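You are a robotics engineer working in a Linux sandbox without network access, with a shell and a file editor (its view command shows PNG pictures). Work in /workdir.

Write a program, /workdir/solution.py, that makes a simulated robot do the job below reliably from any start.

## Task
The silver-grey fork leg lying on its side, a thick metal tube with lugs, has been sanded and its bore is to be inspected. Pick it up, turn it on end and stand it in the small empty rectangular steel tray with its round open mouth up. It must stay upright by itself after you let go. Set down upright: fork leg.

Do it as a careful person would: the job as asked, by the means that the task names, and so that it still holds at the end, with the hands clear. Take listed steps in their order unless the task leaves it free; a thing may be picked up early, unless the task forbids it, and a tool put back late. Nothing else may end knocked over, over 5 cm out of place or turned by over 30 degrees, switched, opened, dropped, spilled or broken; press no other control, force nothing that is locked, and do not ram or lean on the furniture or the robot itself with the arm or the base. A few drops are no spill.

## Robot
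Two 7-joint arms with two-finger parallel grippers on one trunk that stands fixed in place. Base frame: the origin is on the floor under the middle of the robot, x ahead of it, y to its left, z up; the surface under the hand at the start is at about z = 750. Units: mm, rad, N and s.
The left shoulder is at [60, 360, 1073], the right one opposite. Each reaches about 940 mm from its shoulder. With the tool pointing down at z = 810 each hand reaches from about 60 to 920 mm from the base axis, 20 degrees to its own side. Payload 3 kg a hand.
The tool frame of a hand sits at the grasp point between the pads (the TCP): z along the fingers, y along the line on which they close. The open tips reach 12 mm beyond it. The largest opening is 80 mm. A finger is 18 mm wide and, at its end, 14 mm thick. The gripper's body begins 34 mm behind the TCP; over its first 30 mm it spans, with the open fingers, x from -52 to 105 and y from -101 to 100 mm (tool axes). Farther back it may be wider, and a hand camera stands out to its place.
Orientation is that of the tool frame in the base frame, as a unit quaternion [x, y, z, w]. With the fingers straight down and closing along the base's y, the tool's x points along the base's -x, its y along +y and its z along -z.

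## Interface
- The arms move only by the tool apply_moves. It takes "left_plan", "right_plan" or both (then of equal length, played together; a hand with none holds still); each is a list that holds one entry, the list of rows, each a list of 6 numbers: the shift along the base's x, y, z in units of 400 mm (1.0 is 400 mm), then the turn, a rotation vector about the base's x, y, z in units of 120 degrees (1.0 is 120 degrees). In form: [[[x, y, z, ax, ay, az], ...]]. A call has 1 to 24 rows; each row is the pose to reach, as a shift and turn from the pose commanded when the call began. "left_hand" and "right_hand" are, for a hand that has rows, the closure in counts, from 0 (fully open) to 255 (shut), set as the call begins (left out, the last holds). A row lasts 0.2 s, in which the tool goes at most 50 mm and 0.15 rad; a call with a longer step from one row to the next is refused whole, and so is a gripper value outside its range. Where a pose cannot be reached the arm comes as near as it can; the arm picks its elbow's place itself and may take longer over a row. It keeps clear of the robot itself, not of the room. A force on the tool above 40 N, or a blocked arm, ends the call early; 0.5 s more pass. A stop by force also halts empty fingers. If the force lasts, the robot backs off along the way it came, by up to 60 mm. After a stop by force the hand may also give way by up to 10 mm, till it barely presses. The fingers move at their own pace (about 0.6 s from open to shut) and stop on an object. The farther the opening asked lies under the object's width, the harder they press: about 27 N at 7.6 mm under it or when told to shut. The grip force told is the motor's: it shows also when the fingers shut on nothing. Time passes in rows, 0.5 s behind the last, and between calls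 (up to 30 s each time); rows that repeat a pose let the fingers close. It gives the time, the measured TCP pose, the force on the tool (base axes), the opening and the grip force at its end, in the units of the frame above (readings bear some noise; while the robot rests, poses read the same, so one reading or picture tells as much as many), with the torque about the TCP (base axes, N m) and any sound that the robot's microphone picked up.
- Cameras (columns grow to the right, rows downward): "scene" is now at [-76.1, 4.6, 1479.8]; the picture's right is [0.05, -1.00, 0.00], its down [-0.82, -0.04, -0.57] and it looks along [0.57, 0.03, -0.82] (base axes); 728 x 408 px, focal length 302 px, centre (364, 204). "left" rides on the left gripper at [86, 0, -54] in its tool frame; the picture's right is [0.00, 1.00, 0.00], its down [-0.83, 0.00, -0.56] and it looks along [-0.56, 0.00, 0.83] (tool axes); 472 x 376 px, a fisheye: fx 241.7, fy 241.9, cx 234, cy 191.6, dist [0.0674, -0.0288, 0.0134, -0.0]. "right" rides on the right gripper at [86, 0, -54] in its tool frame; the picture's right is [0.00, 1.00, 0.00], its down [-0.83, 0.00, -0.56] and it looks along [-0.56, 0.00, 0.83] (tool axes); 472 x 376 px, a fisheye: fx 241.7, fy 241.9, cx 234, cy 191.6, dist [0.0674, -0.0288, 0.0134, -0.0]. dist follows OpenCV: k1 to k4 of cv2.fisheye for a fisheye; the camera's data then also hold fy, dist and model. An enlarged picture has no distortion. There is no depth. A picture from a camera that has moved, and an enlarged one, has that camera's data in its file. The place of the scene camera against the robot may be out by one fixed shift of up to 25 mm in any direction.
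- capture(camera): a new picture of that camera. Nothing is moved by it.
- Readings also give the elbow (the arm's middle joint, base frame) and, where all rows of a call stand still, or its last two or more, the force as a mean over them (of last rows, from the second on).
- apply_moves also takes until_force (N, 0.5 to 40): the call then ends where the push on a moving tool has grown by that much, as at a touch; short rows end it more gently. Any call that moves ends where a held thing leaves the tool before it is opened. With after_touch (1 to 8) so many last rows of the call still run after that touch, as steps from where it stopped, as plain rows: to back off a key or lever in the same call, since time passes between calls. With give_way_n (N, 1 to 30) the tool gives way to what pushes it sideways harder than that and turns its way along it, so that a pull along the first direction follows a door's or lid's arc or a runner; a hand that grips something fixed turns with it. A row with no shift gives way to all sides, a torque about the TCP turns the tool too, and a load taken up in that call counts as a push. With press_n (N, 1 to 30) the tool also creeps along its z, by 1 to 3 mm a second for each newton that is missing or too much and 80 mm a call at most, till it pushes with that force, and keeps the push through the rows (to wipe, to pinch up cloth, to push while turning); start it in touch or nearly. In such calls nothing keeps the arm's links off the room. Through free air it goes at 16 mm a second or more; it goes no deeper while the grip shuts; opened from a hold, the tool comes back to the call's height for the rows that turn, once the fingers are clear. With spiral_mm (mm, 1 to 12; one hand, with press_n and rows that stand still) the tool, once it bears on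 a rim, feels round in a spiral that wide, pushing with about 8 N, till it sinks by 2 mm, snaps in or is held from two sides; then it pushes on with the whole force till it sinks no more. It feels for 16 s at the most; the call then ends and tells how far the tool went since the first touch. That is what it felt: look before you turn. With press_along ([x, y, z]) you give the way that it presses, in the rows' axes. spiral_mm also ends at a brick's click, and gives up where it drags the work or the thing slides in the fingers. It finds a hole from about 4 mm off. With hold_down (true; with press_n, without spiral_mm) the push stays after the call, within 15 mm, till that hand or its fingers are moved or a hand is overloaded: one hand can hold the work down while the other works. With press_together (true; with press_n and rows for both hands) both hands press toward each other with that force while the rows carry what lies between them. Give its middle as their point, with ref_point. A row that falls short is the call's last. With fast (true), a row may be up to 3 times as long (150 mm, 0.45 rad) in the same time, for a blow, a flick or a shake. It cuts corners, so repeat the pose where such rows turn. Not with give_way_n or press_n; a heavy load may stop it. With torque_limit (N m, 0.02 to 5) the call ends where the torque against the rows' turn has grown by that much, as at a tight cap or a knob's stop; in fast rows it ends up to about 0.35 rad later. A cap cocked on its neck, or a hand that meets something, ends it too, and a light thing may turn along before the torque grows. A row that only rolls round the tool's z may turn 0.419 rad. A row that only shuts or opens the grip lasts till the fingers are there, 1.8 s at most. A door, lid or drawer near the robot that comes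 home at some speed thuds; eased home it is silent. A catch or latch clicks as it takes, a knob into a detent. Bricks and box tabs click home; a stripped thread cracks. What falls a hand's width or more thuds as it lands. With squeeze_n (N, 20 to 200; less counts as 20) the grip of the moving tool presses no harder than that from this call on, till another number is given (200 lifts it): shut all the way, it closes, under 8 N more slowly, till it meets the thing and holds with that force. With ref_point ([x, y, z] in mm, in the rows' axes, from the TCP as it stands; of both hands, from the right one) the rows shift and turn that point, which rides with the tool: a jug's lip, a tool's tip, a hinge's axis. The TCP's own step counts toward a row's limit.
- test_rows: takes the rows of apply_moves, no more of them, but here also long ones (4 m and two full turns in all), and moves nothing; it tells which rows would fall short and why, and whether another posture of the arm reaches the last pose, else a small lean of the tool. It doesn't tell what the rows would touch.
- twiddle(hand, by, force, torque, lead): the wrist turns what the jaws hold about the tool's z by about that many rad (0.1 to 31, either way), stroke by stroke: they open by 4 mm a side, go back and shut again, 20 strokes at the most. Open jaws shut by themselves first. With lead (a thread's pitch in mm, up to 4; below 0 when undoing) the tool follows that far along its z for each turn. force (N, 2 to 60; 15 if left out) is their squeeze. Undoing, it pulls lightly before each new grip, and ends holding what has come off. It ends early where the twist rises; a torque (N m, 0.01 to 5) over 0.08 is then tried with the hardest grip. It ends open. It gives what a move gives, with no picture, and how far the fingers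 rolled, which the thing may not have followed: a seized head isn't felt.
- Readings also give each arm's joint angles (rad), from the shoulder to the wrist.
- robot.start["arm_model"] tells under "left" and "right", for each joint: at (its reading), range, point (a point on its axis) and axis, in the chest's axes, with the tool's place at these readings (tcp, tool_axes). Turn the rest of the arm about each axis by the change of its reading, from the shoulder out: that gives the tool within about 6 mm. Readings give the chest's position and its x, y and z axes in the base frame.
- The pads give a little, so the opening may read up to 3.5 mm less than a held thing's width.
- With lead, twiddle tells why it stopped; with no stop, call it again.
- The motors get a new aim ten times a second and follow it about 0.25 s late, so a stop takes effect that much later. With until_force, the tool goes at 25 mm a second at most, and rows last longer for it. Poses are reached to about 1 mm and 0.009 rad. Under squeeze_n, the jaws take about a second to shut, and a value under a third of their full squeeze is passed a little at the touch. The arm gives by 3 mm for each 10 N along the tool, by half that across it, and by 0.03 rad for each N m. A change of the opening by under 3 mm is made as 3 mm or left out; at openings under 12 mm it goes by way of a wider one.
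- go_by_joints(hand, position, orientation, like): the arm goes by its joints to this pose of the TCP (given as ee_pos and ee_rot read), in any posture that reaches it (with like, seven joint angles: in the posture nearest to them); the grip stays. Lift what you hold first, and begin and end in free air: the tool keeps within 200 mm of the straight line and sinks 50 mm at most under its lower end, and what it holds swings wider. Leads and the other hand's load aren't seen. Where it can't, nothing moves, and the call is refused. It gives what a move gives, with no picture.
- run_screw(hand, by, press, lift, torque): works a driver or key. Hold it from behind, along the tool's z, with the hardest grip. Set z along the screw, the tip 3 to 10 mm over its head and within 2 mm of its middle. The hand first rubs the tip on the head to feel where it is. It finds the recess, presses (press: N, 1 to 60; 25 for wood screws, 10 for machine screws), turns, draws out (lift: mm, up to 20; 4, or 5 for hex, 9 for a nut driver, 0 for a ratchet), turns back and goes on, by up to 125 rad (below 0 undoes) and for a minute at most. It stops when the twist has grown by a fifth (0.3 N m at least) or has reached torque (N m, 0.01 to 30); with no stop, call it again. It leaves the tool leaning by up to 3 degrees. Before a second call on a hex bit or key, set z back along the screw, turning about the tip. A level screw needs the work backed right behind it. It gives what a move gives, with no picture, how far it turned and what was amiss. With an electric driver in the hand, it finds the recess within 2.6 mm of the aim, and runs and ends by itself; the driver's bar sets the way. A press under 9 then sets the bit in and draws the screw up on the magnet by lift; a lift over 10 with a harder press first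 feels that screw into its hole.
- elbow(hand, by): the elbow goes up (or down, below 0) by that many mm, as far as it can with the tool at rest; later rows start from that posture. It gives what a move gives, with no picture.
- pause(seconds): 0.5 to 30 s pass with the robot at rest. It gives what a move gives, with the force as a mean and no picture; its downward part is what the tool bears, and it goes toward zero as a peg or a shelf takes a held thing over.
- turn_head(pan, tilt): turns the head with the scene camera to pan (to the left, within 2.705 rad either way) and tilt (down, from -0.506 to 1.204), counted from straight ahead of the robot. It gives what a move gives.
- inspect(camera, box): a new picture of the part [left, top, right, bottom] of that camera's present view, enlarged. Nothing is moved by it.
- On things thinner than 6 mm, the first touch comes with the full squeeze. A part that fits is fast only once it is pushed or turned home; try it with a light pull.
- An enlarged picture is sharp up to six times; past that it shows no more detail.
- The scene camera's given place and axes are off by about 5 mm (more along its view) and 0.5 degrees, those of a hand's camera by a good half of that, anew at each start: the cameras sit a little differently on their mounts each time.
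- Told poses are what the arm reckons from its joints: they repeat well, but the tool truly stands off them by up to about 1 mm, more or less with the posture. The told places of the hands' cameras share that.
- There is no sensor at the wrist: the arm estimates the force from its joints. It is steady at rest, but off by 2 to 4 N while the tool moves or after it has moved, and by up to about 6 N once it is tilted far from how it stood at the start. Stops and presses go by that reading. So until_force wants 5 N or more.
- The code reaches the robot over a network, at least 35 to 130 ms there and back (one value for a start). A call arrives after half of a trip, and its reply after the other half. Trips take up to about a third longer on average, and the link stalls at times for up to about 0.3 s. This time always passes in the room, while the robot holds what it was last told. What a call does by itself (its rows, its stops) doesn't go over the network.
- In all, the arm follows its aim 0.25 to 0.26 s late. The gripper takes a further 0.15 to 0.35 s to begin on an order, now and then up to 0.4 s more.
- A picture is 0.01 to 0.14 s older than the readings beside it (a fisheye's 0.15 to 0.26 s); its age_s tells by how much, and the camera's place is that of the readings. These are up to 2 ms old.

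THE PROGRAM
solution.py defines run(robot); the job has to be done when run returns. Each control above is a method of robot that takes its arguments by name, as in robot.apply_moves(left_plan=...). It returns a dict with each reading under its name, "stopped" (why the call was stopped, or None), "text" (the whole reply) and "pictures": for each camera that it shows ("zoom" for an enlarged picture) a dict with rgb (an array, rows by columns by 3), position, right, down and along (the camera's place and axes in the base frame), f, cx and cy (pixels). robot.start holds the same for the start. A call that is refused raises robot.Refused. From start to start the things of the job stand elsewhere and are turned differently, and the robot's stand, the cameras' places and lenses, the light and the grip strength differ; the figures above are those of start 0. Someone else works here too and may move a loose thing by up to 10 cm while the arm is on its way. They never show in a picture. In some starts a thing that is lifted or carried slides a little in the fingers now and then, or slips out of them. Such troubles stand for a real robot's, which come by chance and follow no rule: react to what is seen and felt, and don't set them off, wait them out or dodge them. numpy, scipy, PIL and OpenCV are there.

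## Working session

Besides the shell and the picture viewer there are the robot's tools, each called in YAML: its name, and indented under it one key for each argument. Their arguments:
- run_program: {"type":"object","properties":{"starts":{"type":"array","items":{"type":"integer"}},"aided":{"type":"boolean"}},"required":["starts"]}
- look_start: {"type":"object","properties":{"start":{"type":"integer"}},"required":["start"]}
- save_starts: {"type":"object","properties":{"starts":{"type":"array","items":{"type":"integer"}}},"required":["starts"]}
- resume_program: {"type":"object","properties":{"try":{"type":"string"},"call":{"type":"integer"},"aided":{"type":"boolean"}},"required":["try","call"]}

Start 0 reads:
clock: 0.0
left_ee_pos: [586.9, 249.0, 1027.7]
left_ee_rot: [0.0, 1.0, 0.0, -0.001]
left_ft_force: [0.0, 0.0, 0.0]
left_moment: [0.0, 0.0, 0.0]
left_finger_gap: 79.9
left_grip_force: 0.0
left_joint angles: [0.119, 0.021, 0.089, 2.161, -0.002, 0.962, 0.209]
left_elbow: [147.0, 341.8, 1386.9]
right_ee_pos: [525.8, -217.2, 1078.4]
right_ee_rot: [0.001, 1.0, 0.0, 0.0]
right_ft_force: [0.0, 0.0, 0.0]
right_moment: [0.0, 0.0, 0.0]
right_finger_gap: 79.9
right_grip_force: 0.1
right_joint angles: [0.201, -0.185, 0.093, 2.26, 0.019, 1.066, 0.284]
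right_elbow: [80.0, -348.0, 1399.0]
chest position: [-0.0, -0.1, 1072.9]
chest axes: [[1.0, -0.0002, 0.0], [0.0002, 1.0, 0.0], [0.0, 0.0, 1.0]]
head pan, tilt: [0.052, 0.965]
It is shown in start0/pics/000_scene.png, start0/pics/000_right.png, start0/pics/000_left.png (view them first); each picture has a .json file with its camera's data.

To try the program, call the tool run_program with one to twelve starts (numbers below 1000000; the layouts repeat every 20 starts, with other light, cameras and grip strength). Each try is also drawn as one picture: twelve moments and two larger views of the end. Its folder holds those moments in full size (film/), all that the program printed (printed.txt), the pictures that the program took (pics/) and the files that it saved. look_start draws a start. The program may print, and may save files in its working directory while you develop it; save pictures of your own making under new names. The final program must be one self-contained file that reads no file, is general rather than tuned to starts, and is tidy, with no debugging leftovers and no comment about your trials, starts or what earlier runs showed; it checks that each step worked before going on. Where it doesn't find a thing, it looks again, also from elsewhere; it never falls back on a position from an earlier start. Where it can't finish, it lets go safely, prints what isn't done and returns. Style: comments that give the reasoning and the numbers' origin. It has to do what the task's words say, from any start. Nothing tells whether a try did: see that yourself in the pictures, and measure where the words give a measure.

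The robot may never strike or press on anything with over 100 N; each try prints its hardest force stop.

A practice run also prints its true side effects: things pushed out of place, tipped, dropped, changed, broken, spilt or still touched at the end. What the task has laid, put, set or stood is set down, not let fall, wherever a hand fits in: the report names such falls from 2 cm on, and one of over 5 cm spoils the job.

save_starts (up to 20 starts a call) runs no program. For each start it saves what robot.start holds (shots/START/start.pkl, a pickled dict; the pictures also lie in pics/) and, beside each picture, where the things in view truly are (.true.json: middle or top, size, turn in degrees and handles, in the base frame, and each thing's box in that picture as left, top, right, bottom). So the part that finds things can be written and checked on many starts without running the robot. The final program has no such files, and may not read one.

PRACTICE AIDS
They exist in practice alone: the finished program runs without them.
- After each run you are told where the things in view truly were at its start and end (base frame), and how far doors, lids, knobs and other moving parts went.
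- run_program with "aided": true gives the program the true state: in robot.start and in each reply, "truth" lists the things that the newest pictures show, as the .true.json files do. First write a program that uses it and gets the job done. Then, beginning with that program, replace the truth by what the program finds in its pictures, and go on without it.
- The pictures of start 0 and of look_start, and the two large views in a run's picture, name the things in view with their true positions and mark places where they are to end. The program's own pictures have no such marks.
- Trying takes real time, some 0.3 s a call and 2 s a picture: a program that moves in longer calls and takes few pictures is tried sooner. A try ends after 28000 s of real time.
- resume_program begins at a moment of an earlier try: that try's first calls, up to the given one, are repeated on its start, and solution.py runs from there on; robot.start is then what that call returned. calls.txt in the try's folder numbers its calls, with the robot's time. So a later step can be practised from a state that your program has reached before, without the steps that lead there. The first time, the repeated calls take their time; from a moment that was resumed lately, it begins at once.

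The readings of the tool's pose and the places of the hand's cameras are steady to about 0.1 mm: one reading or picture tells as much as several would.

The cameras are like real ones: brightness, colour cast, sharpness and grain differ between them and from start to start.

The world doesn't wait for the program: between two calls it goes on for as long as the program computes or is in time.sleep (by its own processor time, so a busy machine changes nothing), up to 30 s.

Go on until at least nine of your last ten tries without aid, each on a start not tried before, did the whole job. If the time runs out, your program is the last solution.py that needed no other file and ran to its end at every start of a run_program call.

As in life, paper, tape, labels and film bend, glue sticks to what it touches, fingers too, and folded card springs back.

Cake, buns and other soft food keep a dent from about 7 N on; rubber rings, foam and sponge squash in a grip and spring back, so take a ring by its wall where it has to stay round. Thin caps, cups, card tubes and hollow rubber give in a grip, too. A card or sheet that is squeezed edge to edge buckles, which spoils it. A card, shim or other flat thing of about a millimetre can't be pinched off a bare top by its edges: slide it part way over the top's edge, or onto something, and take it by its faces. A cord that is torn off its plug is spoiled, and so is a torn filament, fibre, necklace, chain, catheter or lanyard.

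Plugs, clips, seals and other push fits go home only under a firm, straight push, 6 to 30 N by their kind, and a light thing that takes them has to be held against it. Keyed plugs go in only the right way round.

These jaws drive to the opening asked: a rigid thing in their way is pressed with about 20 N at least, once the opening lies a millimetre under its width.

```bash
cd /workdir; ls -laR . | head -50; cat start0/pics/*.json; nproc; python3 -c "import cv2, scipy, numpy; print(cv2.__version__, scipy.__version__, numpy.__version__)"
```

```text
.:
total 16
drwxr-xr-x  4 agent agent 4096 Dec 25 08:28 .
drwxr-xr-x 22 root  root  4096 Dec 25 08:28 ..
drwxr-xr-x  2 agent agent 4096 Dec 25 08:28 pics
drwxr-xr-x  3 agent agent 4096 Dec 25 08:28 start0

./pics:
total 8
drwxr-xr-x 2 agent agent 4096 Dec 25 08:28 .
drwxr-xr-x 4 agent agent 4096 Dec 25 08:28 ..

./start0:
total 12
drwxr-xr-x 3 agent agent 4096 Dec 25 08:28 .
drwxr-xr-x 4 agent agent 4096 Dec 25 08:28 ..
drwxr-xr-x 2 agent agent 4096 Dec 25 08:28 pics

./start0/pics:
total 1128
drwxr-xr-x 2 agent agent   4096 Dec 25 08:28 .
drwxr-xr-x 3 agent agent   4096 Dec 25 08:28 ..
-rw-r--r-- 1 agent agent    269 Jan  1  1970 000_left.json
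-rw-r--r-- 1 agent agent 295831 Jan  1  1970 000_left.png
-rw-r--r-- 1 agent agent    270 Jan  1  1970 000_right.json
-rw-r--r-- 1 agent agent 308529 Jan  1  1970 000_right.png
-rw-r--r-- 1 agent agent    194 Jan  1  1970 000_scene.json
-rw-r--r-- 1 agent agent 521844 Jan  1  1970 000_scene.png
{"position": [500.9, 249.1, 1082.0], "right": [0.0007, 1.0, -0.0002], "down": [0.8279, -0.0005, 0.5609], "along": [0.5609, -0.0006, -0.8279], "f": 241.7, "cx": 234.0, "cy": 191.6, "fy": 241.9, "dist": [0.0674, -0.0288, 0.0134, -0.0], "model": "fisheye", "age_s": 0.173}{"position": [440.2, -215.9, 1132.0], "right": [0.0023, 1.0, -0.0013], "down": [0.8267, -0.0011, 0.5626], "along": [0.5626, -0.0024, -0.8267], "f": 241.7, "cx": 234.0, "cy": 191.6, "fy": 241.9, "dist": [0.0674, -0.0288, 0.0134, -0.0], "model": "fisheye", "age_s": 0.189}{"position": [-76.1, 4.6, 1479.8], "right": [0.0525, -0.9986, 0.0], "down": [-0.8207, -0.0432, -0.5697], "along": [0.5689, 0.0299, -0.8219], "f": 301.7, "cx": 364.0, "cy": 204.0, "age_s": 0.037}2
4.12.0 1.16.1 2.3.5
```

View /workdir/start0/pics/000_scene.png

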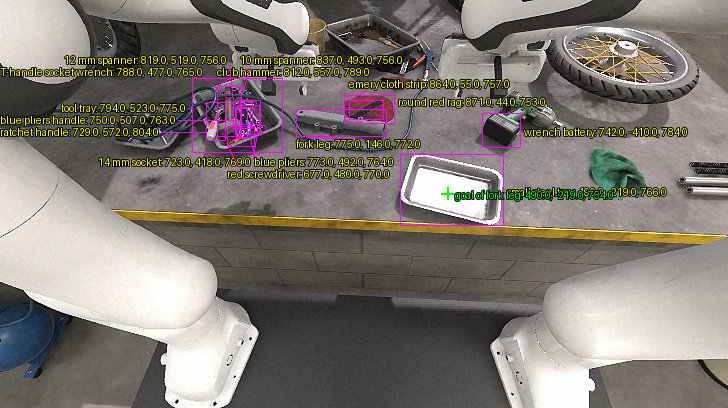

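View /workdir/start0/pics/000_left.png

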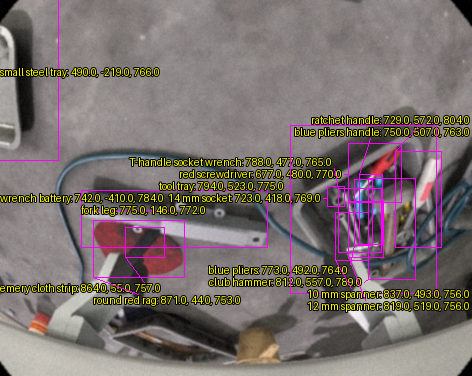

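View /workdir/start0/pics/000_right.png

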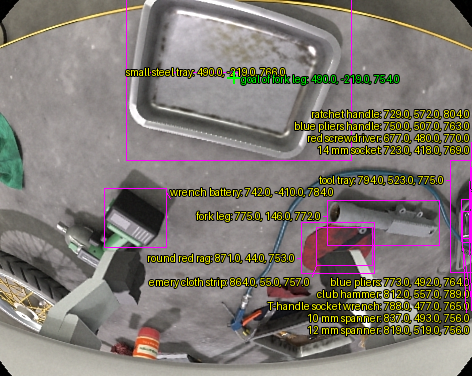

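save_starts:
  starts: [0,1,2,3,4,5,6,7,8,9,10,11,12,13,14,15,16,17,18,19]

```text
shots/0: start.pkl, pics/000_scene.true.json, pics/000_right.true.json, pics/000_left.true.json
shots/1: start.pkl, pics/000_scene.true.json, pics/000_right.true.json, pics/000_left.true.json
shots/2: start.pkl, pics/000_scene.true.json, pics/000_right.true.json, pics/000_left.true.json
shots/3: start.pkl, pics/000_scene.true.json, pics/000_right.true.json, pics/000_left.true.json
shots/4: start.pkl, pics/000_scene.true.json, pics/000_right.true.json, pics/000_left.true.json
shots/5: start.pkl, pics/000_scene.true.json, pics/000_right.true.json, pics/000_left.true.json
shots/6: start.pkl, pics/000_scene.true.json, pics/000_right.true.json, pics/000_left.true.json
shots/7: start.pkl, pics/000_scene.true.json, pics/000_right.true.json, pics/000_left.true.json
shots/8: start.pkl, pics/000_scene.true.json, pics/000_right.true.json, pics/000_left.true.json
shots/9: start.pkl, pics/000_scene.true.json, pics/000_right.true.json, pics/000_left.true.json
shots/10: start.pkl, pics/000_scene.true.json, pics/000_right.true.json, pics/000_left.true.json
shots/11: start.pkl, pics/000_scene.true.json, pics/000_right.true.json, pics/000_left.true.json
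shots/12: start.pkl, pics/000_scene.true.json, pics/000_right.true.json, pics/000_left.true.json
shots/13: start.pkl, pics/000_scene.true.json, pics/000_right.true.json, pics/000_left.true.json
shots/14: start.pkl, pics/000_scene.true.json, pics/000_right.true.json, pics/000_left.true.json
shots/15: start.pkl, pics/000_scene.true.json, pics/000_right.true.json, pics/000_left.true.json
shots/16: start.pkl, pics/000_scene.true.json, pics/000_right.true.json, pics/000_left.true.json
shots/17: start.pkl, pics/000_scene.true.json, pics/000_right.true.json, pics/000_left.true.json
shots/18: start.pkl, pics/000_scene.true.json, pics/000_right.true.json, pics/000_left.true.json
shots/19: start.pkl, pics/000_scene.true.json, pics/000_right.true.json, pics/000_left.true.json
```

```bash
cd /workdir; ls shots/0 shots/0/pics; cat shots/0/pics/000_scene.true.json; python3 -c "
import pickle
d=pickle.load(open('shots/0/start.pkl','rb'))
for k,v in d.items():
    if k=='pictures':
        for c,p in v.items(): print(c,{a:(b if a!='rgb' else b.shape) for a,b in p.items()})
    else: print(k,':',v)
"
```

```text
shots/0:
pics
start.pkl

shots/0/pics:
000_left.json
000_left.png
000_left.true.json
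000_right.json
000_right.png
000_right.true.json
000_scene.json
000_scene.png
000_scene.true.json
{"time_s": 0.0, "things": [{"name": "fork leg", "centre": [775.0, 146.0, 772.0], "size": [49.0, 88.0, 324.0], "yaw": -103.0, "tilt": 89, "foot_top_z": [745.0, 799.0], "box": [296, 109, 386, 136]}, {"name": "small steel tray", "top": [490.0, -219.0, 754.0], "size": [153.0, 229.0], "yaw": -15.0}, {"name": "small steel tray", "centre": [490.0, -219.0, 766.0], "size": [205.0, 281.0, 33.0], "yaw": -15.0, "tilt": 0, "foot_top_z": [750.0, 783.0], "box": [400, 154, 503, 225]}, {"name": "14 mm socket", "centre": [723.0, 418.0, 769.0], "size": [20.0, 20.0, 31.0], "yaw": -90.0, "tilt": 0, "foot_top_z": [754.0, 785.0], "box": [257, 125, 265, 133]}, {"name": "red screwdriver", "centre": [677.0, 480.0, 770.0], "size": [110.0, 24.0, 24.0], "yaw": -32.0, "tilt": 23, "foot_top_z": [749.0, 791.0], "box": [227, 126, 254, 146]}, {"name": "blue pliers", "centre": [773.0, 492.0, 764.0], "size": [165.0, 39.0, 13.0], "yaw": 16.0, "tilt": 1, "foot_top_z": [756.0, 772.0], "box": [240, 107, 250, 137]}, {"name": "club hammer", "centre": [812.0, 557.0, 789.0], "size": [240.0, 82.0, 36.0], "yaw": -163.0, "tilt": 14, "foot_top_z": [756.0, 821.0], "box": [217, 86, 241, 136]}, {"name": "blue pliers handle", "centre": [750.0, 507.0, 763.0], "moves": "turns", "axis": [-0.01, -0.02, -1.0], "pivot": [803.0, 508.0, 758.0], "now": 0.0, "shut_open": [0.0, 30.0], "box": [236, 108, 247, 138]}, {"name": "T-handle socket wrench", "centre": [788.0, 477.0, 765.0], "size": [162.0, 68.0, 15.0], "yaw": -149.0, "tilt": 19, "foot_top_z": [743.0, 787.0], "box": [235, 105, 259, 134]}, {"name": "wrench battery", "centre": [742.0, -410.0, 784.0], "size": [105.0, 66.0, 50.0], "yaw": -133.0, "tilt": 90, "foot_top_z": [750.0, 818.0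], "box": [482, 113, 520, 147]}, {"name": "ratchet handle", "centre": [729.0, 572.0, 804.0], "size": [235.0, 36.0, 31.0], "yaw": -165.0, "tilt": 13, "foot_top_z": [763.0, 844.0], "box": [206, 102, 225, 140]}, {"name": "tool tray", "centre": [794.0, 523.0, 775.0], "size": [356.0, 229.0, 50.0], "yaw": -143.0, "tilt": 0, "foot_top_z": [750.0, 800.0], "box": [192, 78, 282, 152]}, {"name": "emery cloth strip", "centre": [864.0, 55.0, 757.0], "corners": [[927.0, 9.0, 757.0], [819.0, 116.0, 757.0], [798.0, 98.0, 757.0], [906.0, -9.0, 756.0]], "top_z": 758.0, "own_corners": [[798.0, 98.0, 757.0], [906.0, -9.0, 756.0], [927.0, 9.0, 757.0], [819.0, 116.0, 757.0]], "lies_open": 1.0, "box": [349, 100, 383, 119]}, {"name": "10 mm spanner", "centre": [837.0, 493.0, 756.0], "size": [163.0, 22.0, 4.0], "yaw": -143.0, "tilt": 0, "foot_top_z": [754.0, 758.0], "box": [240, 100, 260, 124]}, {"name": "round red rag", "centre": [871.0, 44.0, 753.0], "corners": [[961.0, 2.0, 753.0], [915.0, 137.0, 753.0], [777.0, 88.0, 753.0], [829.0, -47.0, 753.0]], "top_z": 754.0, "own_corners": [[777.0, 88.0, 753.0], [829.0, -47.0, 753.0], [961.0, 2.0, 753.0], [915.0, 137.0, 753.0]], "lies_open": 1.0, "box": [344, 95, 394, 123]}, {"name": "12 mm spanner", "centre": [819.0, 519.0, 756.0], "size": [186.0, 26.0, 4.0], "yaw": -142.0, "tilt": 0, "foot_top_z": [754.0, 758.0], "box": [233, 101, 252, 128]}]}stopped : None
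text : clock: 0.0
left_ee_pos: [586.9, 249.0, 1027.7]
left_ee_rot: [0.0, 1.0, 0.0, -0.001]
left_ft_force: [0.0, 0.0, 0.0]
left_moment: [0.0, 0.0, 0.0]
left_finger_gap: 79.9
left_grip_force: 0.0
left_joint angles: [0.119, 0.021, 0.089, 2.161, -0.002, 0.962, 0.209]
left_elbow: [147.0, 341.8, 1386.9]
right_ee_pos: [525.8, -217.2, 1078.4]
right_ee_rot: [0.001, 1.0, 0.0, 0.0]
right_ft_force: [0.0, 0.0, 0.0]
right_moment: [0.0, 0.0, 0.0]
right_finger_gap: 79.9
right_grip_force: 0.1
right_joint angles: [0.201, -0.185, 0.093, 2.26, 0.019, 1.066, 0.284]
right_elbow: [80.0, -348.0, 1399.0]
chest position: [-0.0, -0.1, 1072.9]
chest axes: [[1.0, -0.0002, 0.0], [0.0002, 1.0, 0.0], [0.0, 0.0, 1.0]]
head pan, tilt: [0.052, 0.965]
clock : 0.0
left_ee_pos : [586.9, 249.0, 1027.7]
left_ee_rot : [0.0, 1.0, 0.0, -0.001]
left_ft_force : [0.0, 0.0, 0.0]
left_moment : [0.0, 0.0, 0.0]
left_finger_gap : 79.9
left_grip_force : 0.0
left_joint angles : [0.119, 0.021, 0.089, 2.161, -0.002, 0.962, 0.209]
left_elbow : [147.0, 341.8, 1386.9]
right_ee_pos : [525.8, -217.2, 1078.4]
right_ee_rot : [0.001, 1.0, 0.0, 0.0]
right_ft_force : [0.0, 0.0, 0.0]
right_moment : [0.0, 0.0, 0.0]
right_finger_gap : 79.9
right_grip_force : 0.1
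right_joint angles : [0.201, -0.185, 0.093, 2.26, 0.019, 1.066, 0.284]
right_elbow : [80.0, -348.0, 1399.0]
chest position : [-0.0, -0.1, 1072.9]
chest axes : [[1.0, -0.0002, 0.0], [0.0002, 1.0, 0.0], [0.0, 0.0, 1.0]]
head pan, tilt : [0.052, 0.965]
scene {'position': array([ -76.1,    4.6, 1479.8]), 'right': array([ 0.0525, -0.9986,  0.    ]), 'down': array([-0.8207, -0.0432, -0.5697]), 'along': array([ 0.5689,  0.0299, -0.8219]), 'f': 301.7, 'cx': 364.0, 'cy': 204.0, 'age_s': 0.037, 'rgb': (408, 728, 3)}
right {'position': array([ 440.2, -215.9, 1132. ]), 'right': array([ 0.0023,  1.    , -0.0013]), 'down': array([ 0.8267, -0.0011,  0.5626]), 'along': array([ 0.5626, -0.0024, -0.8267]), 'f': 241.7, 'cx': 234.0, 'cy': 191.6, 'fy': 241.9, 'dist': array([ 0.0674, -0.0288,  0.0134, -0.    ]), 'model': 'fisheye', 'age_s': 0.189, 'rgb': (376, 472, 3)}
left {'position': array([ 500.9,  249.1, 1082. ]), 'right': array([ 7.e-04,  1.e+00, -2.e-04]), 'down': array([ 8.279e-01, -5.000e-04,  5.609e-01]), 'along': array([ 5.609e-01, -6.000e-04, -8.279e-01]), 'f': 241.7, 'cx': 234.0, 'cy': 191.6, 'fy': 241.9, 'dist': array([ 0.0674, -0.0288,  0.0134, -0.    ]), 'model': 'fisheye', 'age_s': 0.173, 'rgb': (376, 472, 3)}
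arm_model : {'left': {'at': [0.11798, 0.02042, 0.08954, 2.16037, -0.00244, 0.96255, 0.20892], 'range': [[-2.86234, 2.86234], [-1.72788, 1.72788], [-2.86234, 2.86234], [0.10472, 3.03687], [-2.86234, 2.86234], [-0.57596, 3.12414], [-3.64774, 2.07694]], 'point': [[60.0, 360.0, 0.0], [60.0, 360.0, 0.0], [66.4, 359.2, 315.9], [147.1, 342.2, 314.3], [501.3, 267.4, 161.9], [501.3, 267.4, 161.9], [587.2, 249.2, 54.8]], 'axis': [[0.0, 0.0, -1.0], [0.1176, 0.9931, 0.0], [-0.0203, 0.0024, -0.9998], [0.206, 0.9786, -0.0018], [-0.8019, 0.1699, 0.5728], [0.2073, 0.9783, 0.0001], [0.0015, -0.0004, 1.0]], 'slides': [False, False, False, False, False, False, False], 'tcp': [587.1, 249.3, -45.2], 'tool_axes': [[-1.0, -0.0001, 0.0015], [-0.0001, 1.0, 0.0004], [-0.0015, 0.0004, -1.0]]}, 'right': {'at': [0.20071, -0.18553, 0.09285, 2.26003, 0.0185, 1.06622, 0.28449], 'range': [[-2.86234, 2.86234], [-1.72788, 1.72788], [-2.86234, 2.86234], [0.10472, 3.03687], [-2.86234, 2.86234], [-0.57596, 3.12414], [-3.64774, 2.07694]], 'point': [[60.0, -360.0, 0.0], [60.0, -360.0, 0.0], [2.9, -371.6, 310.6], [80.5, -348.0, 325.7], [441.1, -241.6, 212.3], [441.1, -241.6, 212.3], [525.7, -217.2, 105.4]], 'axis': [[0.0, 0.0, 1.0], [-0.1994, 0.9799, 0.0], [-0.1808, -0.0368, 0.9828], [-0.2878, 0.9575, -0.0171], [0.8407, 0.2441, -0.4833], [-0.2793, 0.9602, -0.0009], [0.0004, -0.0008, -1.0]], 'slides': [False, False, False, False, False, False, False], 'tcp': [525.7, -217.2, 5.4], 'tool_axes': [[-1.0, 0.0015, -0.0004], [0.0015, 1.0, -0.0008], [0.0004, -0.0008, -1.0]]}}
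```

```bash
cd /workdir; python3 -c "
import json,pickle
for s in range(20):
    seen={}
    for c in ['scene','left','right']:
        d=json.load(open(f'shots/{s}/pics/000_{c}.true.json'))
        for t in d['things']:
            if 'centre' in t: seen[t['name']]=t
    d=pickle.load(open(f'shots/{s}/start.pkl','rb'))
    print(s, d['left_ee_pos'], d['right_ee_pos'], d['head pan, tilt'], d['chest position'], d['pictures']['scene']['position'], d['pictures']['scene']['f'])
    for n in ['fork leg','small steel tray']:
        t=seen.get(n); print('   ',n,{k:v for k,v in t.items() if k not in('name',)} if t else None)
    print('   ',[(n,t['centre']) for n,t in seen.items() if n not in ['fork leg','small steel tray']])
"
mkdir -p work; python3 -c "
from PIL import Image
for g in range(5):
    im=Image.new('RGB',(728*2,408*2))
    for i in range(4):
        im.paste(Image.open(f'shots/{g*4+i}/pics/000_scene.png'),((i%2)*728,(i//2)*408))
    im.save(f'work/m{g}.png')
"
```

```text
0 [586.9, 249.0, 1027.7] [525.8, -217.2, 1078.4] [0.052, 0.965] [-0.0, -0.1, 1072.9] [ -76.1    4.6 1479.8] 301.7
    fork leg {'centre': [775.0, 146.0, 772.0], 'size': [49.0, 88.0, 324.0], 'yaw': -103.0, 'tilt': 89, 'foot_top_z': [745.0, 799.0], 'box': [327, 200, 439, 245]}
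    small steel tray {'centre': [490.0, -219.0, 766.0], 'size': [205.0, 281.0, 33.0], 'yaw': -15.0, 'tilt': 0, 'foot_top_z': [750.0, 783.0], 'box': [126, -10, 351, 160]}
    [('14 mm socket', [723.0, 418.0, 769.0]), ('red screwdriver', [677.0, 480.0, 770.0]), ('blue pliers', [773.0, 492.0, 764.0]), ('club hammer', [812.0, 557.0, 789.0]), ('blue pliers handle', [750.0, 507.0, 763.0]), ('T-handle socket wrench', [788.0, 477.0, 765.0]), ('wrench battery', [742.0, -410.0, 784.0]), ('ratchet handle', [729.0, 572.0, 804.0]), ('tool tray', [794.0, 523.0, 775.0]), ('emery cloth strip', [864.0, 55.0, 757.0]), ('10 mm spanner', [837.0, 493.0, 756.0]), ('round red rag', [871.0, 44.0, 753.0]), ('12 mm spanner', [819.0, 519.0, 756.0])]
1 [520.6, 99.4, 1014.4] [590.5, -337.2, 1019.1] [0.023, 0.813] [-0.0, 0.0, 1073.0] [ -64.5    2.2 1494. ] 292.5
    fork leg {'centre': [775.0, 96.0, 772.0], 'size': [49.0, 88.0, 324.0], 'yaw': -103.0, 'tilt': 89, 'foot_top_z': [745.0, 799.0], 'box': [378, 192, 480, 244]}
    small steel tray {'centre': [500.0, -391.0, 766.0], 'size': [205.0, 281.0, 33.0], 'yaw': 151.0, 'tilt': 0, 'foot_top_z': [750.0, 783.0], 'box': [52, -79, 338, 162]}
    [('wrench battery', [742.0, -459.0, 784.0]), ('wrench battery release key', [713.0, -506.0, 783.0]), ('wrench trigger', [805.0, -552.0, 783.0]), ('impact wrench', [813.0, -550.0, 783.0]), ('14 mm socket', [722.0, 369.0, 769.0]), ('emery cloth strip', [864.0, 5.0, 757.0]), ('red screwdriver', [677.0, 430.0, 770.0]), ('wrench anvil', [784.0, -664.0, 781.0]), ('round red rag', [871.0, -6.0, 753.0])]
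2 [586.7, 297.1, 1063.4] [548.3, -171.7, 982.2] [-0.141, 0.857] [-0.0, -0.1, 1073.0] [ -68.4  -13.6 1489.8] 249.0
    fork leg {'centre': [775.0, 196.0, 772.0], 'size': [49.0, 88.0, 324.0], 'yaw': -103.0, 'tilt': 89, 'foot_top_z': [745.0, 799.0], 'box': [349, 218, 468, 274]}
    small steel tray {'centre': [456.0, -54.0, 766.0], 'size': [205.0, 281.0, 33.0], 'yaw': 1.0, 'tilt': 0, 'foot_top_z': [750.0, 783.0], 'box': [201, -68, 493, 155]}
    [('wrench battery', [742.0, -360.0, 784.0]), ('wrench battery release key', [713.0, -406.0, 783.0]), ('14 mm socket', [723.0, 468.0, 769.0]), ('red screwdriver', [677.0, 530.0, 770.0]), ('blue pliers', [773.0, 542.0, 764.0]), ('club hammer', [812.0, 607.0, 789.0]), ('blue pliers handle', [750.0, 557.0, 763.0]), ('wrench trigger', [805.0, -452.0, 783.0]), ('T-handle socket wrench', [788.0, 527.0, 765.0]), ('ratchet handle', [729.0, 622.0, 804.0])]
3 [542.0, 205.9, 998.3] [487.3, -340.5, 984.5] [-0.105, 0.913] [-0.1, 0.0, 1073.0] [ -72.1   -9.6 1484.6] 326.1
    fork leg {'centre': [775.0, 146.0, 772.0], 'size': [49.0, 88.0, 324.0], 'yaw': -103.0, 'tilt': 89, 'foot_top_z': [745.0, 799.0], 'box': [387, 236, 482, 288]}
    small steel tray {'centre': [532.0, -312.0, 766.0], 'size': [205.0, 281.0, 33.0], 'yaw': -10.0, 'tilt': 0, 'foot_top_z': [750.0, 783.0], 'box': [142, 62, 385, 235]}
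    [('wrench battery release key', [713.0, -456.0, 783.0]), ('wrench battery', [742.0, -409.0, 784.0]), ('14 mm socket', [722.0, 419.0, 769.0]), ('red screwdriver', [677.0, 480.0, 770.0]), ('wrench trigger', [805.0, -502.0, 783.0]), ('blue pliers', [773.0, 492.0, 764.0]), ('club hammer', [812.0, 557.0, 789.0]), ('emery cloth strip', [864.0, 55.0, 757.0]), ('blue pliers handle', [750.0, 507.0, 763.0]), ('impact wrench', [813.0, -500.0, 783.0]), ('T-handle socket wrench', [788.0, 477.0, 765.0]), ('round red rag', [871.0, 44.0, 753.0])]
4 [555.9, 132.1, 1068.7] [616.9, -291.7, 1001.3] [-0.241, 0.794] [-0.0, -0.1, 1073.2] [ -66.  -24. 1496.] 312.6
    fork leg {'centre': [775.0, 146.0, 772.0], 'size': [49.0, 88.0, 324.0], 'yaw': -103.0, 'tilt': 89, 'foot_top_z': [745.0, 799.0], 'box': [390, 186, 491, 240]}
    small steel tray {'centre': [518.0, -348.0, 766.0], 'size': [205.0, 281.0, 33.0], 'yaw': -24.0, 'tilt': 0, 'foot_top_z': [750.0, 783.0], 'box': [36, -85, 347, 161]}
    [('wrench battery', [742.0, -409.0, 784.0]), ('wrench battery release key', [713.0, -456.0, 783.0]), ('wrench trigger', [805.0, -502.0, 783.0]), ('impact wrench', [813.0, -500.0, 783.0]), ('wrench anvil', [784.0, -614.0, 781.0]), ('emery cloth strip', [864.0, 55.0, 757.0]), ('14 mm socket', [722.0, 419.0, 769.0])]
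5 [555.7, 229.0, 1032.5] [596.3, -306.7, 1014.4] [-0.325, 0.679] [-0.1, -0.1, 1073.1] [ -61.7  -34.5 1508.1] 315.5
    fork leg {'centre': [825.0, 146.0, 772.0], 'size': [49.0, 88.0, 324.0], 'yaw': -103.0, 'tilt': 89, 'foot_top_z': [745.0, 799.0], 'box': [381, 210, 479, 261]}
    small steel tray {'centre': [567.0, -273.0, 766.0], 'size': [205.0, 281.0, 33.0], 'yaw': 80.0, 'tilt': 0, 'foot_top_z': [750.0, 783.0], 'box': [169, -38, 392, 200]}
    [('wrench battery', [792.0, -410.0, 784.0]), ('wrench battery release key', [763.0, -456.0, 783.0]), ('14 mm socket', [773.0, 418.0, 769.0]), ('wrench trigger', [855.0, -502.0, 783.0]), ('red screwdriver', [727.0, 480.0, 770.0]), ('impact wrench', [863.0, -500.0, 783.0]), ('club hammer', [862.0, 557.0, 789.0]), ('blue pliers', [823.0, 492.0, 764.0])]
6 [575.3, 347.7, 984.4] [525.2, -214.5, 1023.3] [0.353, 0.82] [0.1, 0.0, 1073.1] [ -71.    34.3 1493.3] 334.9
    fork leg {'centre': [725.0, 96.0, 772.0], 'size': [49.0, 88.0, 324.0], 'yaw': -103.0, 'tilt': 89, 'foot_top_z': [745.0, 799.0], 'box': [317, 197, 447, 251]}
    small steel tray {'centre': [451.0, -53.0, 766.0], 'size': [205.0, 281.0, 33.0], 'yaw': 28.0, 'tilt': 0, 'foot_top_z': [750.0, 783.0], 'box': [235, -68, 475, 172]}
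    [('14 mm socket', [672.0, 368.0, 769.0]), ('red screwdriver', [627.0, 430.0, 770.0]), ('club hammer', [762.0, 507.0, 789.0]), ('blue pliers', [723.0, 442.0, 764.0]), ('ratchet handle', [679.0, 522.0, 804.0]), ('blue pliers handle', [700.0, 457.0, 763.0]), ('T-handle socket wrench', [738.0, 427.0, 765.0]), ('tool tray', [744.0, 473.0, 775.0]), ('17 mm spanner', [703.0, 527.0, 756.0]), ('yellow pliers', [754.0, 521.0, 762.0]), ('14 mm spanner', [747.0, 497.0, 756.0]), ('12 mm spanner', [769.0, 469.0, 756.0]), ('10 mm spanner', [787.0, 443.0, 756.0])]
7 [520.6, 96.4, 991.1] [535.4, -301.7, 1083.8] [-0.323, 0.78] [-0.1, -0.0, 1072.9] [ -67.5  -32.4 1497.3] 277.5
    fork leg {'centre': [725.0, 96.0, 772.0], 'size': [49.0, 88.0, 324.0], 'yaw': -103.0, 'tilt': 89, 'foot_top_z': [745.0, 799.0], 'box': [349, 178, 456, 226]}
    small steel tray {'centre': [433.0, -349.0, 766.0], 'size': [205.0, 281.0, 33.0], 'yaw': 12.0, 'tilt': 0, 'foot_top_z': [750.0, 783.0], 'box': [72, -49, 310, 129]}
    [('wrench battery', [692.0, -459.0, 784.0]), ('14 mm socket', [672.0, 369.0, 769.0]), ('emery cloth strip', [814.0, 5.0, 757.0]), ('round red rag', [821.0, -6.0, 753.0]), ('red screwdriver', [627.0, 430.0, 770.0]), ('blue pliers', [723.0, 442.0, 764.0]), ('wrench trigger', [755.0, -552.0, 783.0])]
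8 [604.5, 299.2, 1029.4] [559.6, -258.8, 995.8] [-0.031, 0.948] [-0.2, 0.0, 1072.8] [ -74.5   -2.7 1481.4] 335.5
    fork leg {'centre': [825.0, 146.0, 772.0], 'size': [49.0, 88.0, 324.0], 'yaw': -103.0, 'tilt': 89, 'foot_top_z': [745.0, 799.0], 'box': [357, 226, 466, 278]}
    small steel tray {'centre': [548.0, -158.0, 766.0], 'size': [205.0, 281.0, 33.0], 'yaw': 74.0, 'tilt': 0, 'foot_top_z': [750.0, 783.0], 'box': [213, -34, 442, 216]}
    [('14 mm socket', [772.0, 419.0, 769.0]), ('red screwdriver', [727.0, 480.0, 770.0]), ('wrench battery', [792.0, -409.0, 784.0]), ('wrench battery release key', [763.0, -456.0, 783.0]), ('club hammer', [862.0, 557.0, 789.0]), ('blue pliers', [823.0, 492.0, 764.0]), ('blue pliers handle', [800.0, 507.0, 763.0]), ('ratchet handle', [779.0, 572.0, 804.0]), ('T-handle socket wrench', [838.0, 477.0, 765.0]), ('tool tray', [844.0, 523.0, 775.0]), ('wrench trigger', [855.0, -502.0, 783.0]), ('10 mm spanner', [887.0, 493.0, 756.0]), ('17 mm spanner', [803.0, 578.0, 756.0])]
9 [584.3, 281.8, 1002.2] [602.1, -319.1, 1069.5] [-0.269, 0.784] [-0.0, 0.0, 1073.0] [ -66.1  -27.  1497. ] 262.4
    fork leg {'centre': [725.0, 146.0, 772.0], 'size': [49.0, 88.0, 324.0], 'yaw': -103.0, 'tilt': 89, 'foot_top_z': [745.0, 799.0], 'box': [390, 150, 484, 204]}
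    small steel tray {'centre': [534.0, -186.0, 766.0], 'size': [205.0, 281.0, 33.0], 'yaw': -89.0, 'tilt': 0, 'foot_top_z': [750.0, 783.0], 'box': [250, -44, 432, 162]}
    [('14 mm socket', [672.0, 419.0, 769.0]), ('wrench battery', [692.0, -409.0, 784.0]), ('red screwdriver', [627.0, 480.0, 770.0]), ('blue pliers', [723.0, 492.0, 764.0]), ('club hammer', [762.0, 557.0, 789.0]), ('T-handle socket wrench', [738.0, 477.0, 765.0]), ('blue pliers handle', [700.0, 507.0, 763.0]), ('ratchet handle', [679.0, 572.0, 804.0]), ('tool tray', [744.0, 523.0, 775.0]), ('wrench trigger', [755.0, -502.0, 783.0]), ('wrench direction switch', [783.0, -497.0, 783.0]), ('10 mm spanner', [787.0, 493.0, 756.0]), ('12 mm spanner', [769.0, 520.0, 756.0])]
10 [444.8, 265.2, 1024.4] [597.3, -223.7, 1055.1] [0.01, 0.709] [-0.2, 0.0, 1073.3] [-5.7800e+01  1.0000e+00  1.5048e+03] 327.2
    fork leg {'centre': [775.0, 146.0, 772.0], 'size': [49.0, 88.0, 324.0], 'yaw': -103.0, 'tilt': 89, 'foot_top_z': [745.0, 799.0], 'box': [346, 178, 459, 230]}
    small steel tray {'centre': [525.0, -104.0, 766.0], 'size': [205.0, 281.0, 33.0], 'yaw': -28.0, 'tilt': 0, 'foot_top_z': [750.0, 783.0], 'box': [201, -58, 439, 163]}
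    [('wrench battery', [742.0, -409.0, 784.0]), ('red screwdriver', [677.0, 480.0, 770.0]), ('14 mm socket', [722.0, 419.0, 769.0]), ('wrench trigger', [805.0, -502.0, 783.0])]
11 [548.4, 289.8, 1063.0] [529.3, -193.0, 1013.1] [0.363, 0.737] [0.1, -0.0, 1073.0] [ -66.2   37.2 1501.9] 312.4
    fork leg {'centre': [825.0, 146.0, 772.0], 'size': [49.0, 88.0, 324.0], 'yaw': -103.0, 'tilt': 89, 'foot_top_z': [745.0, 799.0], 'box': [322, 235, 442, 287]}
    small steel tray {'centre': [595.0, 19.0, 766.0], 'size': [205.0, 281.0, 33.0], 'yaw': -9.0, 'tilt': 0, 'foot_top_z': [750.0, 783.0], 'box': [277, 76, 463, 233]}
    [('red screwdriver', [727.0, 480.0, 770.0]), ('14 mm socket', [773.0, 418.0, 769.0]), ('wrench battery', [792.0, -410.0, 784.0]), ('wrench battery release key', [763.0, -456.0, 783.0]), ('club hammer', [862.0, 557.0, 789.0]), ('blue pliers', [823.0, 492.0, 764.0]), ('blue pliers handle', [800.0, 507.0, 763.0]), ('ratchet handle', [779.0, 572.0, 804.0])]
12 [513.6, 229.5, 1067.2] [476.1, -231.7, 1044.9] [-0.127, 0.778] [-0.1, 0.0, 1073.0] [ -62.8  -13.  1497.6] 337.4
    fork leg {'centre': [775.0, 96.0, 772.0], 'size': [49.0, 88.0, 324.0], 'yaw': -103.0, 'tilt': 89, 'foot_top_z': [745.0, 799.0], 'box': [310, 226, 429, 274]}
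    small steel tray {'centre': [517.0, -190.0, 766.0], 'size': [205.0, 281.0, 33.0], 'yaw': 83.0, 'tilt': 0, 'foot_top_z': [750.0, 783.0], 'box': [189, 28, 360, 220]}
    [('14 mm socket', [722.0, 368.0, 769.0]), ('red screwdriver', [677.0, 430.0, 770.0]), ('club hammer', [812.0, 507.0, 789.0]), ('wrench battery', [742.0, -460.0, 784.0]), ('blue pliers', [773.0, 442.0, 764.0]), ('blue pliers handle', [750.0, 457.0, 763.0])]
13 [549.5, 223.6, 1083.0] [540.8, -212.7, 1007.8] [0.141, 0.901] [0.0, 0.2, 1072.9] [ -71.6   13.  1485.6] 307.8
    fork leg {'centre': [775.0, 146.0, 772.0], 'size': [49.0, 88.0, 324.0], 'yaw': -103.0, 'tilt': 89, 'foot_top_z': [745.0, 799.0], 'box': [341, 214, 460, 267]}
    small steel tray {'centre': [458.0, -180.0, 766.0], 'size': [205.0, 281.0, 33.0], 'yaw': 2.0, 'tilt': 0, 'foot_top_z': [750.0, 783.0], 'box': [105, -46, 421, 147]}
    [('wrench battery', [742.0, -410.0, 784.0]), ('wrench battery release key', [713.0, -456.0, 783.0]), ('14 mm socket', [723.0, 418.0, 769.0]), ('red screwdriver', [677.0, 480.0, 770.0])]
14 [607.0, 289.1, 1062.6] [533.0, -234.0, 1007.0] [0.267, 0.866] [-0.2, 0.0, 1073.0] [ -71.5   25.4 1489. ] 313.5
    fork leg {'centre': [775.0, 146.0, 772.0], 'size': [49.0, 88.0, 324.0], 'yaw': -103.0, 'tilt': 89, 'foot_top_z': [745.0, 799.0], 'box': [349, 216, 464, 271]}
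    small steel tray {'centre': [505.0, -110.0, 766.0], 'size': [205.0, 281.0, 33.0], 'yaw': -78.0, 'tilt': 0, 'foot_top_z': [750.0, 783.0], 'box': [236, -46, 443, 203]}
    [('14 mm socket', [723.0, 418.0, 769.0]), ('wrench battery', [742.0, -410.0, 784.0]), ('red screwdriver', [677.0, 480.0, 770.0]), ('wrench battery release key', [713.0, -456.0, 783.0]), ('club hammer', [812.0, 557.0, 789.0]), ('blue pliers', [773.0, 492.0, 764.0]), ('blue pliers handle', [750.0, 507.0, 763.0]), ('T-handle socket wrench', [788.0, 477.0, 765.0]), ('ratchet handle', [729.0, 572.0, 804.0]), ('tool tray', [794.0, 523.0, 775.0]), ('10 mm spanner', [837.0, 493.0, 756.0]), ('12 mm spanner', [819.0, 519.0, 756.0]), ('wrench trigger', [805.0, -502.0, 783.0])]
15 [553.3, 296.3, 1080.5] [566.3, -216.0, 1030.4] [0.363, 0.75] [-0.1, 0.0, 1073.0] [ -67.1   36.9 1500.3] 281.2
    fork leg {'centre': [825.0, 146.0, 772.0], 'size': [49.0, 88.0, 324.0], 'yaw': -103.0, 'tilt': 89, 'foot_top_z': [745.0, 799.0], 'box': [333, 217, 449, 268]}
    small steel tray {'centre': [556.0, -67.0, 766.0], 'size': [205.0, 281.0, 33.0], 'yaw': 132.0, 'tilt': 0, 'foot_top_z': [750.0, 783.0], 'box': [227, -27, 431, 209]}
    [('wrench battery', [792.0, -410.0, 784.0]), ('wrench battery release key', [763.0, -456.0, 783.0]), ('red screwdriver', [727.0, 480.0, 770.0]), ('14 mm socket', [773.0, 418.0, 769.0]), ('club hammer', [862.0, 557.0, 789.0]), ('blue pliers', [823.0, 492.0, 764.0])]
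16 [497.9, 259.9, 982.0] [628.2, -248.3, 1058.5] [0.024, 0.911] [0.0, 0.1, 1073.0] [ -71.6    2.3 1484.6] 299.0
    fork leg {'centre': [775.0, 146.0, 772.0], 'size': [49.0, 88.0, 324.0], 'yaw': -103.0, 'tilt': 89, 'foot_top_z': [745.0, 799.0], 'box': [361, 165, 470, 220]}
    small steel tray {'centre': [474.0, -67.0, 766.0], 'size': [205.0, 281.0, 33.0], 'yaw': 175.0, 'tilt': 0, 'foot_top_z': [750.0, 783.0], 'box': [254, -89, 494, 117]}
    [('wrench battery', [742.0, -409.0, 784.0]), ('14 mm socket', [722.0, 419.0, 769.0]), ('red screwdriver', [677.0, 480.0, 770.0]), ('club hammer', [812.0, 557.0, 789.0]), ('blue pliers', [773.0, 492.0, 764.0]), ('wrench trigger', [805.0, -502.0, 783.0]), ('blue pliers handle', [750.0, 507.0, 763.0]), ('T-handle socket wrench', [788.0, 477.0, 765.0]), ('ratchet handle', [729.0, 572.0, 804.0]), ('impact wrench', [813.0, -500.0, 783.0])]
17 [620.8, 283.9, 1043.2] [572.0, -183.3, 990.7] [0.159, 0.714] [0.0, -0.2, 1073.1] [ -59.4   16.8 1504.3] 318.2
    fork leg {'centre': [775.0, 196.0, 772.0], 'size': [49.0, 88.0, 324.0], 'yaw': -103.0, 'tilt': 89, 'foot_top_z': [745.0, 799.0], 'box': [358, 208, 474, 264]}
    small steel tray {'centre': [510.0, -188.0, 766.0], 'size': [205.0, 281.0, 33.0], 'yaw': 26.0, 'tilt': 0, 'foot_top_z': [750.0, 783.0], 'box': [77, -57, 378, 185]}
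    [('wrench battery', [742.0, -359.0, 784.0]), ('wrench battery release key', [713.0, -406.0, 783.0]), ('14 mm socket', [722.0, 469.0, 769.0]), ('red screwdriver', [677.0, 530.0, 770.0]), ('blue pliers', [773.0, 542.0, 764.0]), ('club hammer', [812.0, 607.0, 789.0]), ('T-handle socket wrench', [788.0, 527.0, 765.0]), ('wrench trigger', [805.0, -452.0, 783.0]), ('blue pliers handle', [750.0, 557.0, 763.0]), ('emery cloth strip', [864.0, 105.0, 757.0]), ('round red rag', [871.0, 94.0, 753.0]), ('ratchet handle', [729.0, 622.0, 804.0]), ('impact wrench', [813.0, -450.0, 783.0])]
18 [603.3, 230.8, 1038.4] [486.5, -270.1, 1084.4] [0.291, 1.009] [0.1, 0.1, 1073.0] [ -83.2   24.2 1476. ] 245.9
    fork leg {'centre': [775.0, 146.0, 772.0], 'size': [49.0, 88.0, 324.0], 'yaw': -103.0, 'tilt': 89, 'foot_top_z': [745.0, 799.0], 'box': [346, 210, 445, 254]}
    small steel tray {'centre': [533.0, -217.0, 766.0], 'size': [205.0, 281.0, 33.0], 'yaw': -166.0, 'tilt': 0, 'foot_top_z': [750.0, 783.0], 'box': [167, 50, 360, 198]}
    [('14 mm socket', [723.0, 418.0, 769.0]), ('red screwdriver', [677.0, 480.0, 770.0]), ('blue pliers', [773.0, 492.0, 764.0]), ('club hammer', [812.0, 557.0, 789.0]), ('T-handle socket wrench', [788.0, 477.0, 765.0]), ('blue pliers handle', [750.0, 507.0, 763.0]), ('wrench battery', [742.0, -410.0, 784.0]), ('emery cloth strip', [864.0, 55.0, 757.0]), ('round red rag', [871.0, 44.0, 753.0]), ('ratchet handle', [729.0, 572.0, 804.0]), ('tool tray', [794.0, 523.0, 775.0])]
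19 [562.7, 198.8, 1001.0] [592.9, -244.3, 1057.0] [-0.258, 1.009] [0.1, 0.1, 1072.9] [ -82.4  -21.6 1476.1] 260.7
    fork leg {'centre': [725.0, 146.0, 772.0], 'size': [49.0, 88.0, 324.0], 'yaw': -103.0, 'tilt': 89, 'foot_top_z': [745.0, 799.0], 'box': [359, 154, 469, 210]}
    small steel tray {'centre': [491.0, -216.0, 766.0], 'size': [205.0, 281.0, 33.0], 'yaw': 83.0, 'tilt': 0, 'foot_top_z': [750.0, 783.0], 'box': [164, -75, 383, 144]}
    [('wrench battery', [692.0, -409.0, 784.0]), ('14 mm socket', [672.0, 419.0, 769.0]), ('red screwdriver', [627.0, 480.0, 770.0]), ('emery cloth strip', [814.0, 55.0, 757.0]), ('round red rag', [821.0, 44.0, 753.0]), ('blue pliers', [723.0, 492.0, 764.0]), ('T-handle socket wrench', [738.0, 477.0, 765.0]), ('wrench trigger', [755.0, -502.0, 783.0]), ('club hammer', [762.0, 557.0, 789.0]), ('blue pliers handle', [700.0, 507.0, 763.0]), ('impact wrench', [763.0, -500.0, 783.0]), ('ratchet handle', [679.0, 572.0, 804.0]), ('tool tray', [744.0, 523.0, 775.0])]
```

View /workdir/work/m0.png

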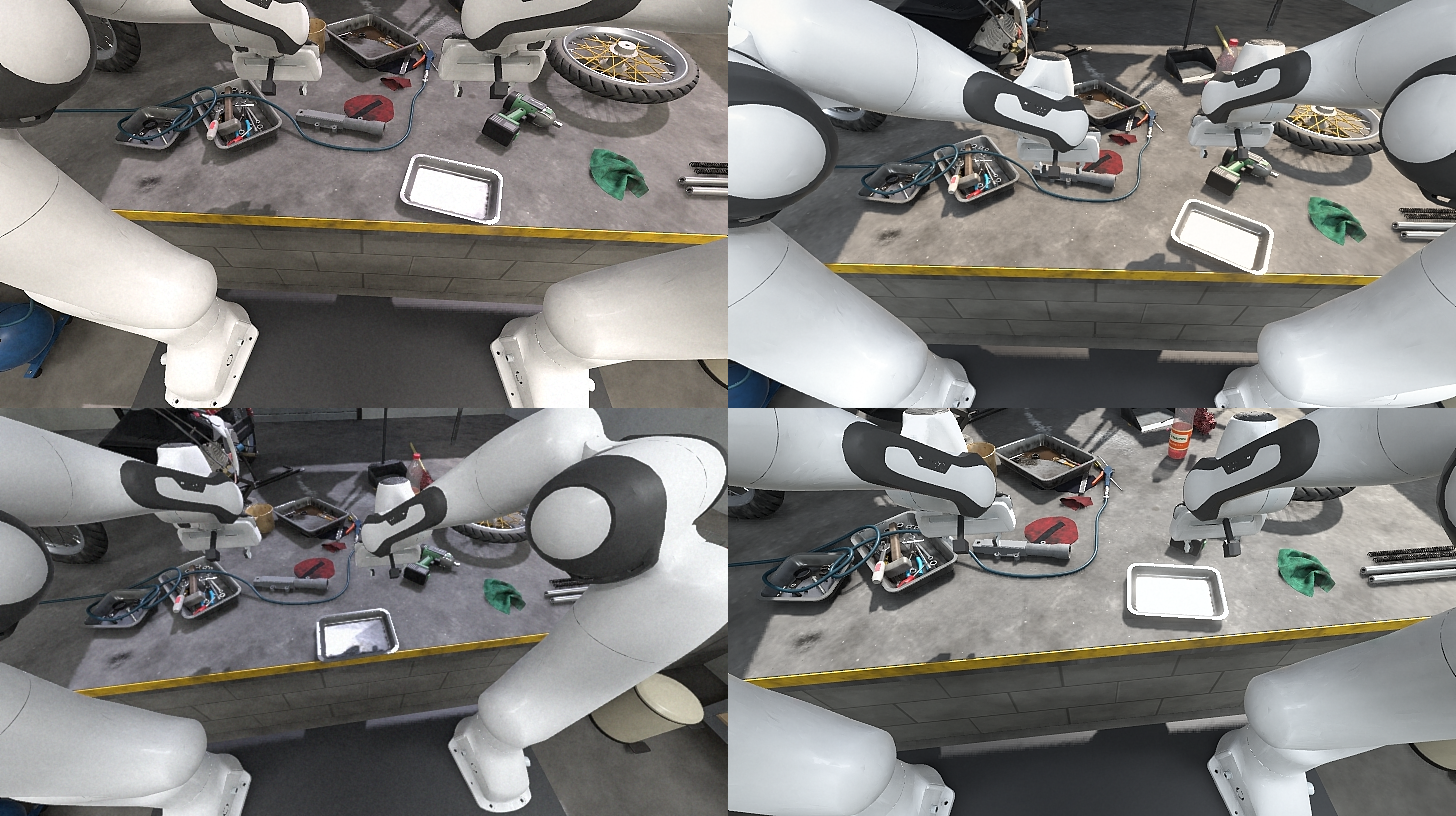

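View /workdir/work/m1.png

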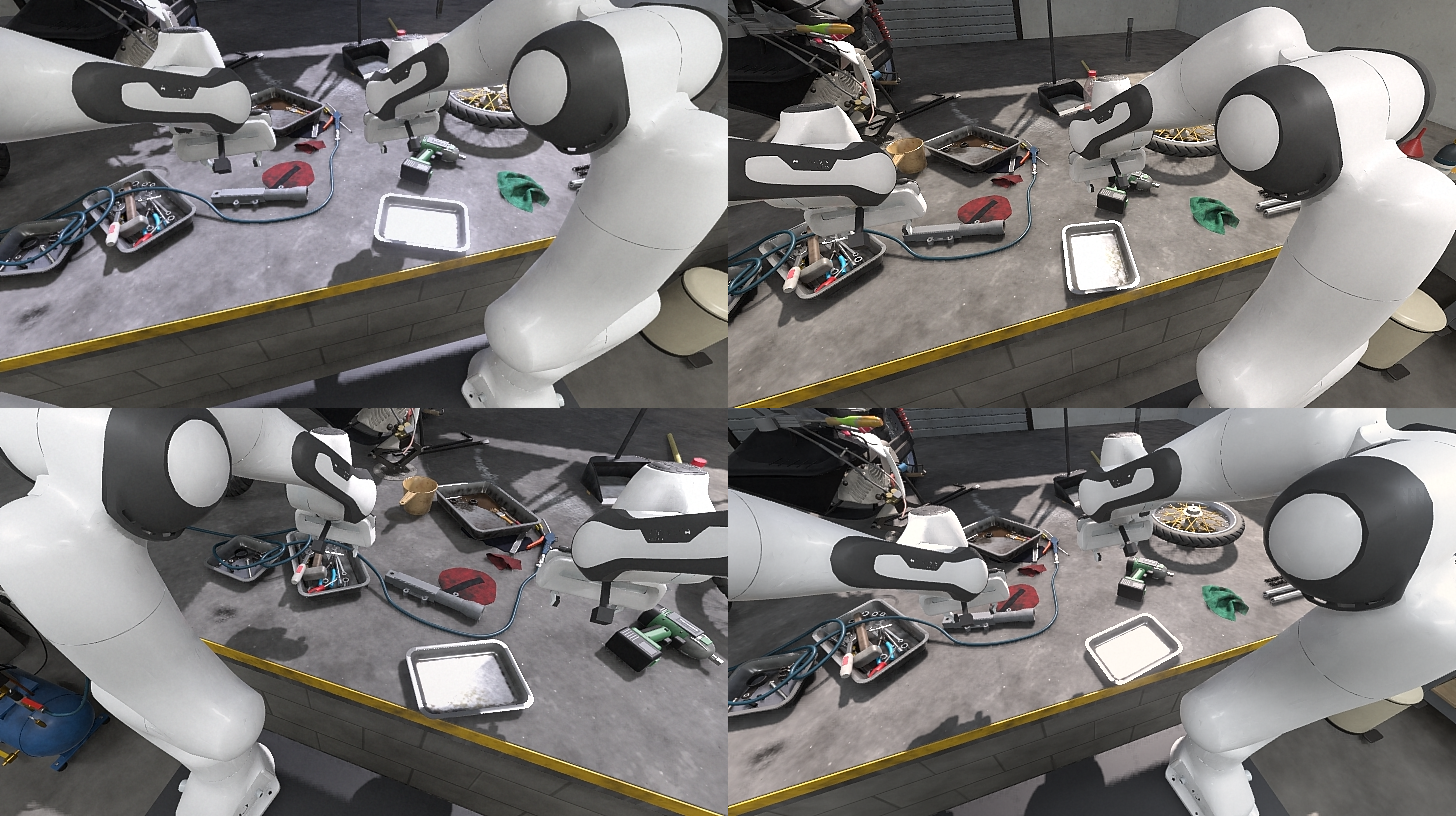

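```bash
cd /workdir; cat > solution.py <<'EOF'
import numpy as np, pickle
from scipy.spatial.transform import Rotation as Rot
def move(robot, st, hand, p, R, **kw):
    p0=np.array(st[hand+'_ee_pos']); R0=Rot.from_quat(st[hand+'_ee_rot'])
    d=np.array(p)-p0; rv=(R*R0.inv()).as_rotvec()
    n=int(max(np.ceil(np.linalg.norm(d)/40),np.ceil(np.linalg.norm(rv)/0.13),1))
    rows=[list(d*(i+1)/n/400)+list(rv*(i+1)/n/np.radians(120)) for i in range(n)]
    return robot.apply_moves(**{hand+'_plan':[rows]},**kw)
def run(robot):
    st=robot.start
    r=robot.inspect(camera='scene',box=[280,80,410,155]); print(r['text'])
    print({k:(v if k!='rgb' else v.shape) for k,v in r['pictures']['zoom'].items()})
    down=Rot.from_quat([0,1,0,0])
    st=move(robot,st,'left',[700,146,980],down); print(st['text'], st['pictures'].keys())
    r=robot.capture(camera='left'); print(r['text'])
    r=robot.inspect(camera='left',box=[60,60,410,300])
    print({k:(v if k!='rgb' else v.shape) for k,v in r['pictures']['zoom'].items()})
    st=move(robot,st,'left',[700,20,900],down); print(st['text'])
    r=robot.inspect(camera='left',box=[120,100,350,280])
    st=move(robot,st,'left',[760,280,900],down); print(st['text'])
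    r=robot.inspect(camera='left',box=[120,80,350,260])
    st=move(robot,st,'left',[760,146,930],Rot.from_euler('z',-90,degrees=True)*down); print(st['text'])
    r=robot.inspect(camera='left',box=[120,20,350,300])
    st=move(robot,st,'left',[760,146,1050],down); print(st['text'])
    r=robot.turn_head(pan=0.17,tilt=0.7); print(r['text'], r['pictures'].keys())
    r=robot.inspect(camera='scene',box=[300,170,430,245])
EOF
```

```text
(no output)
```

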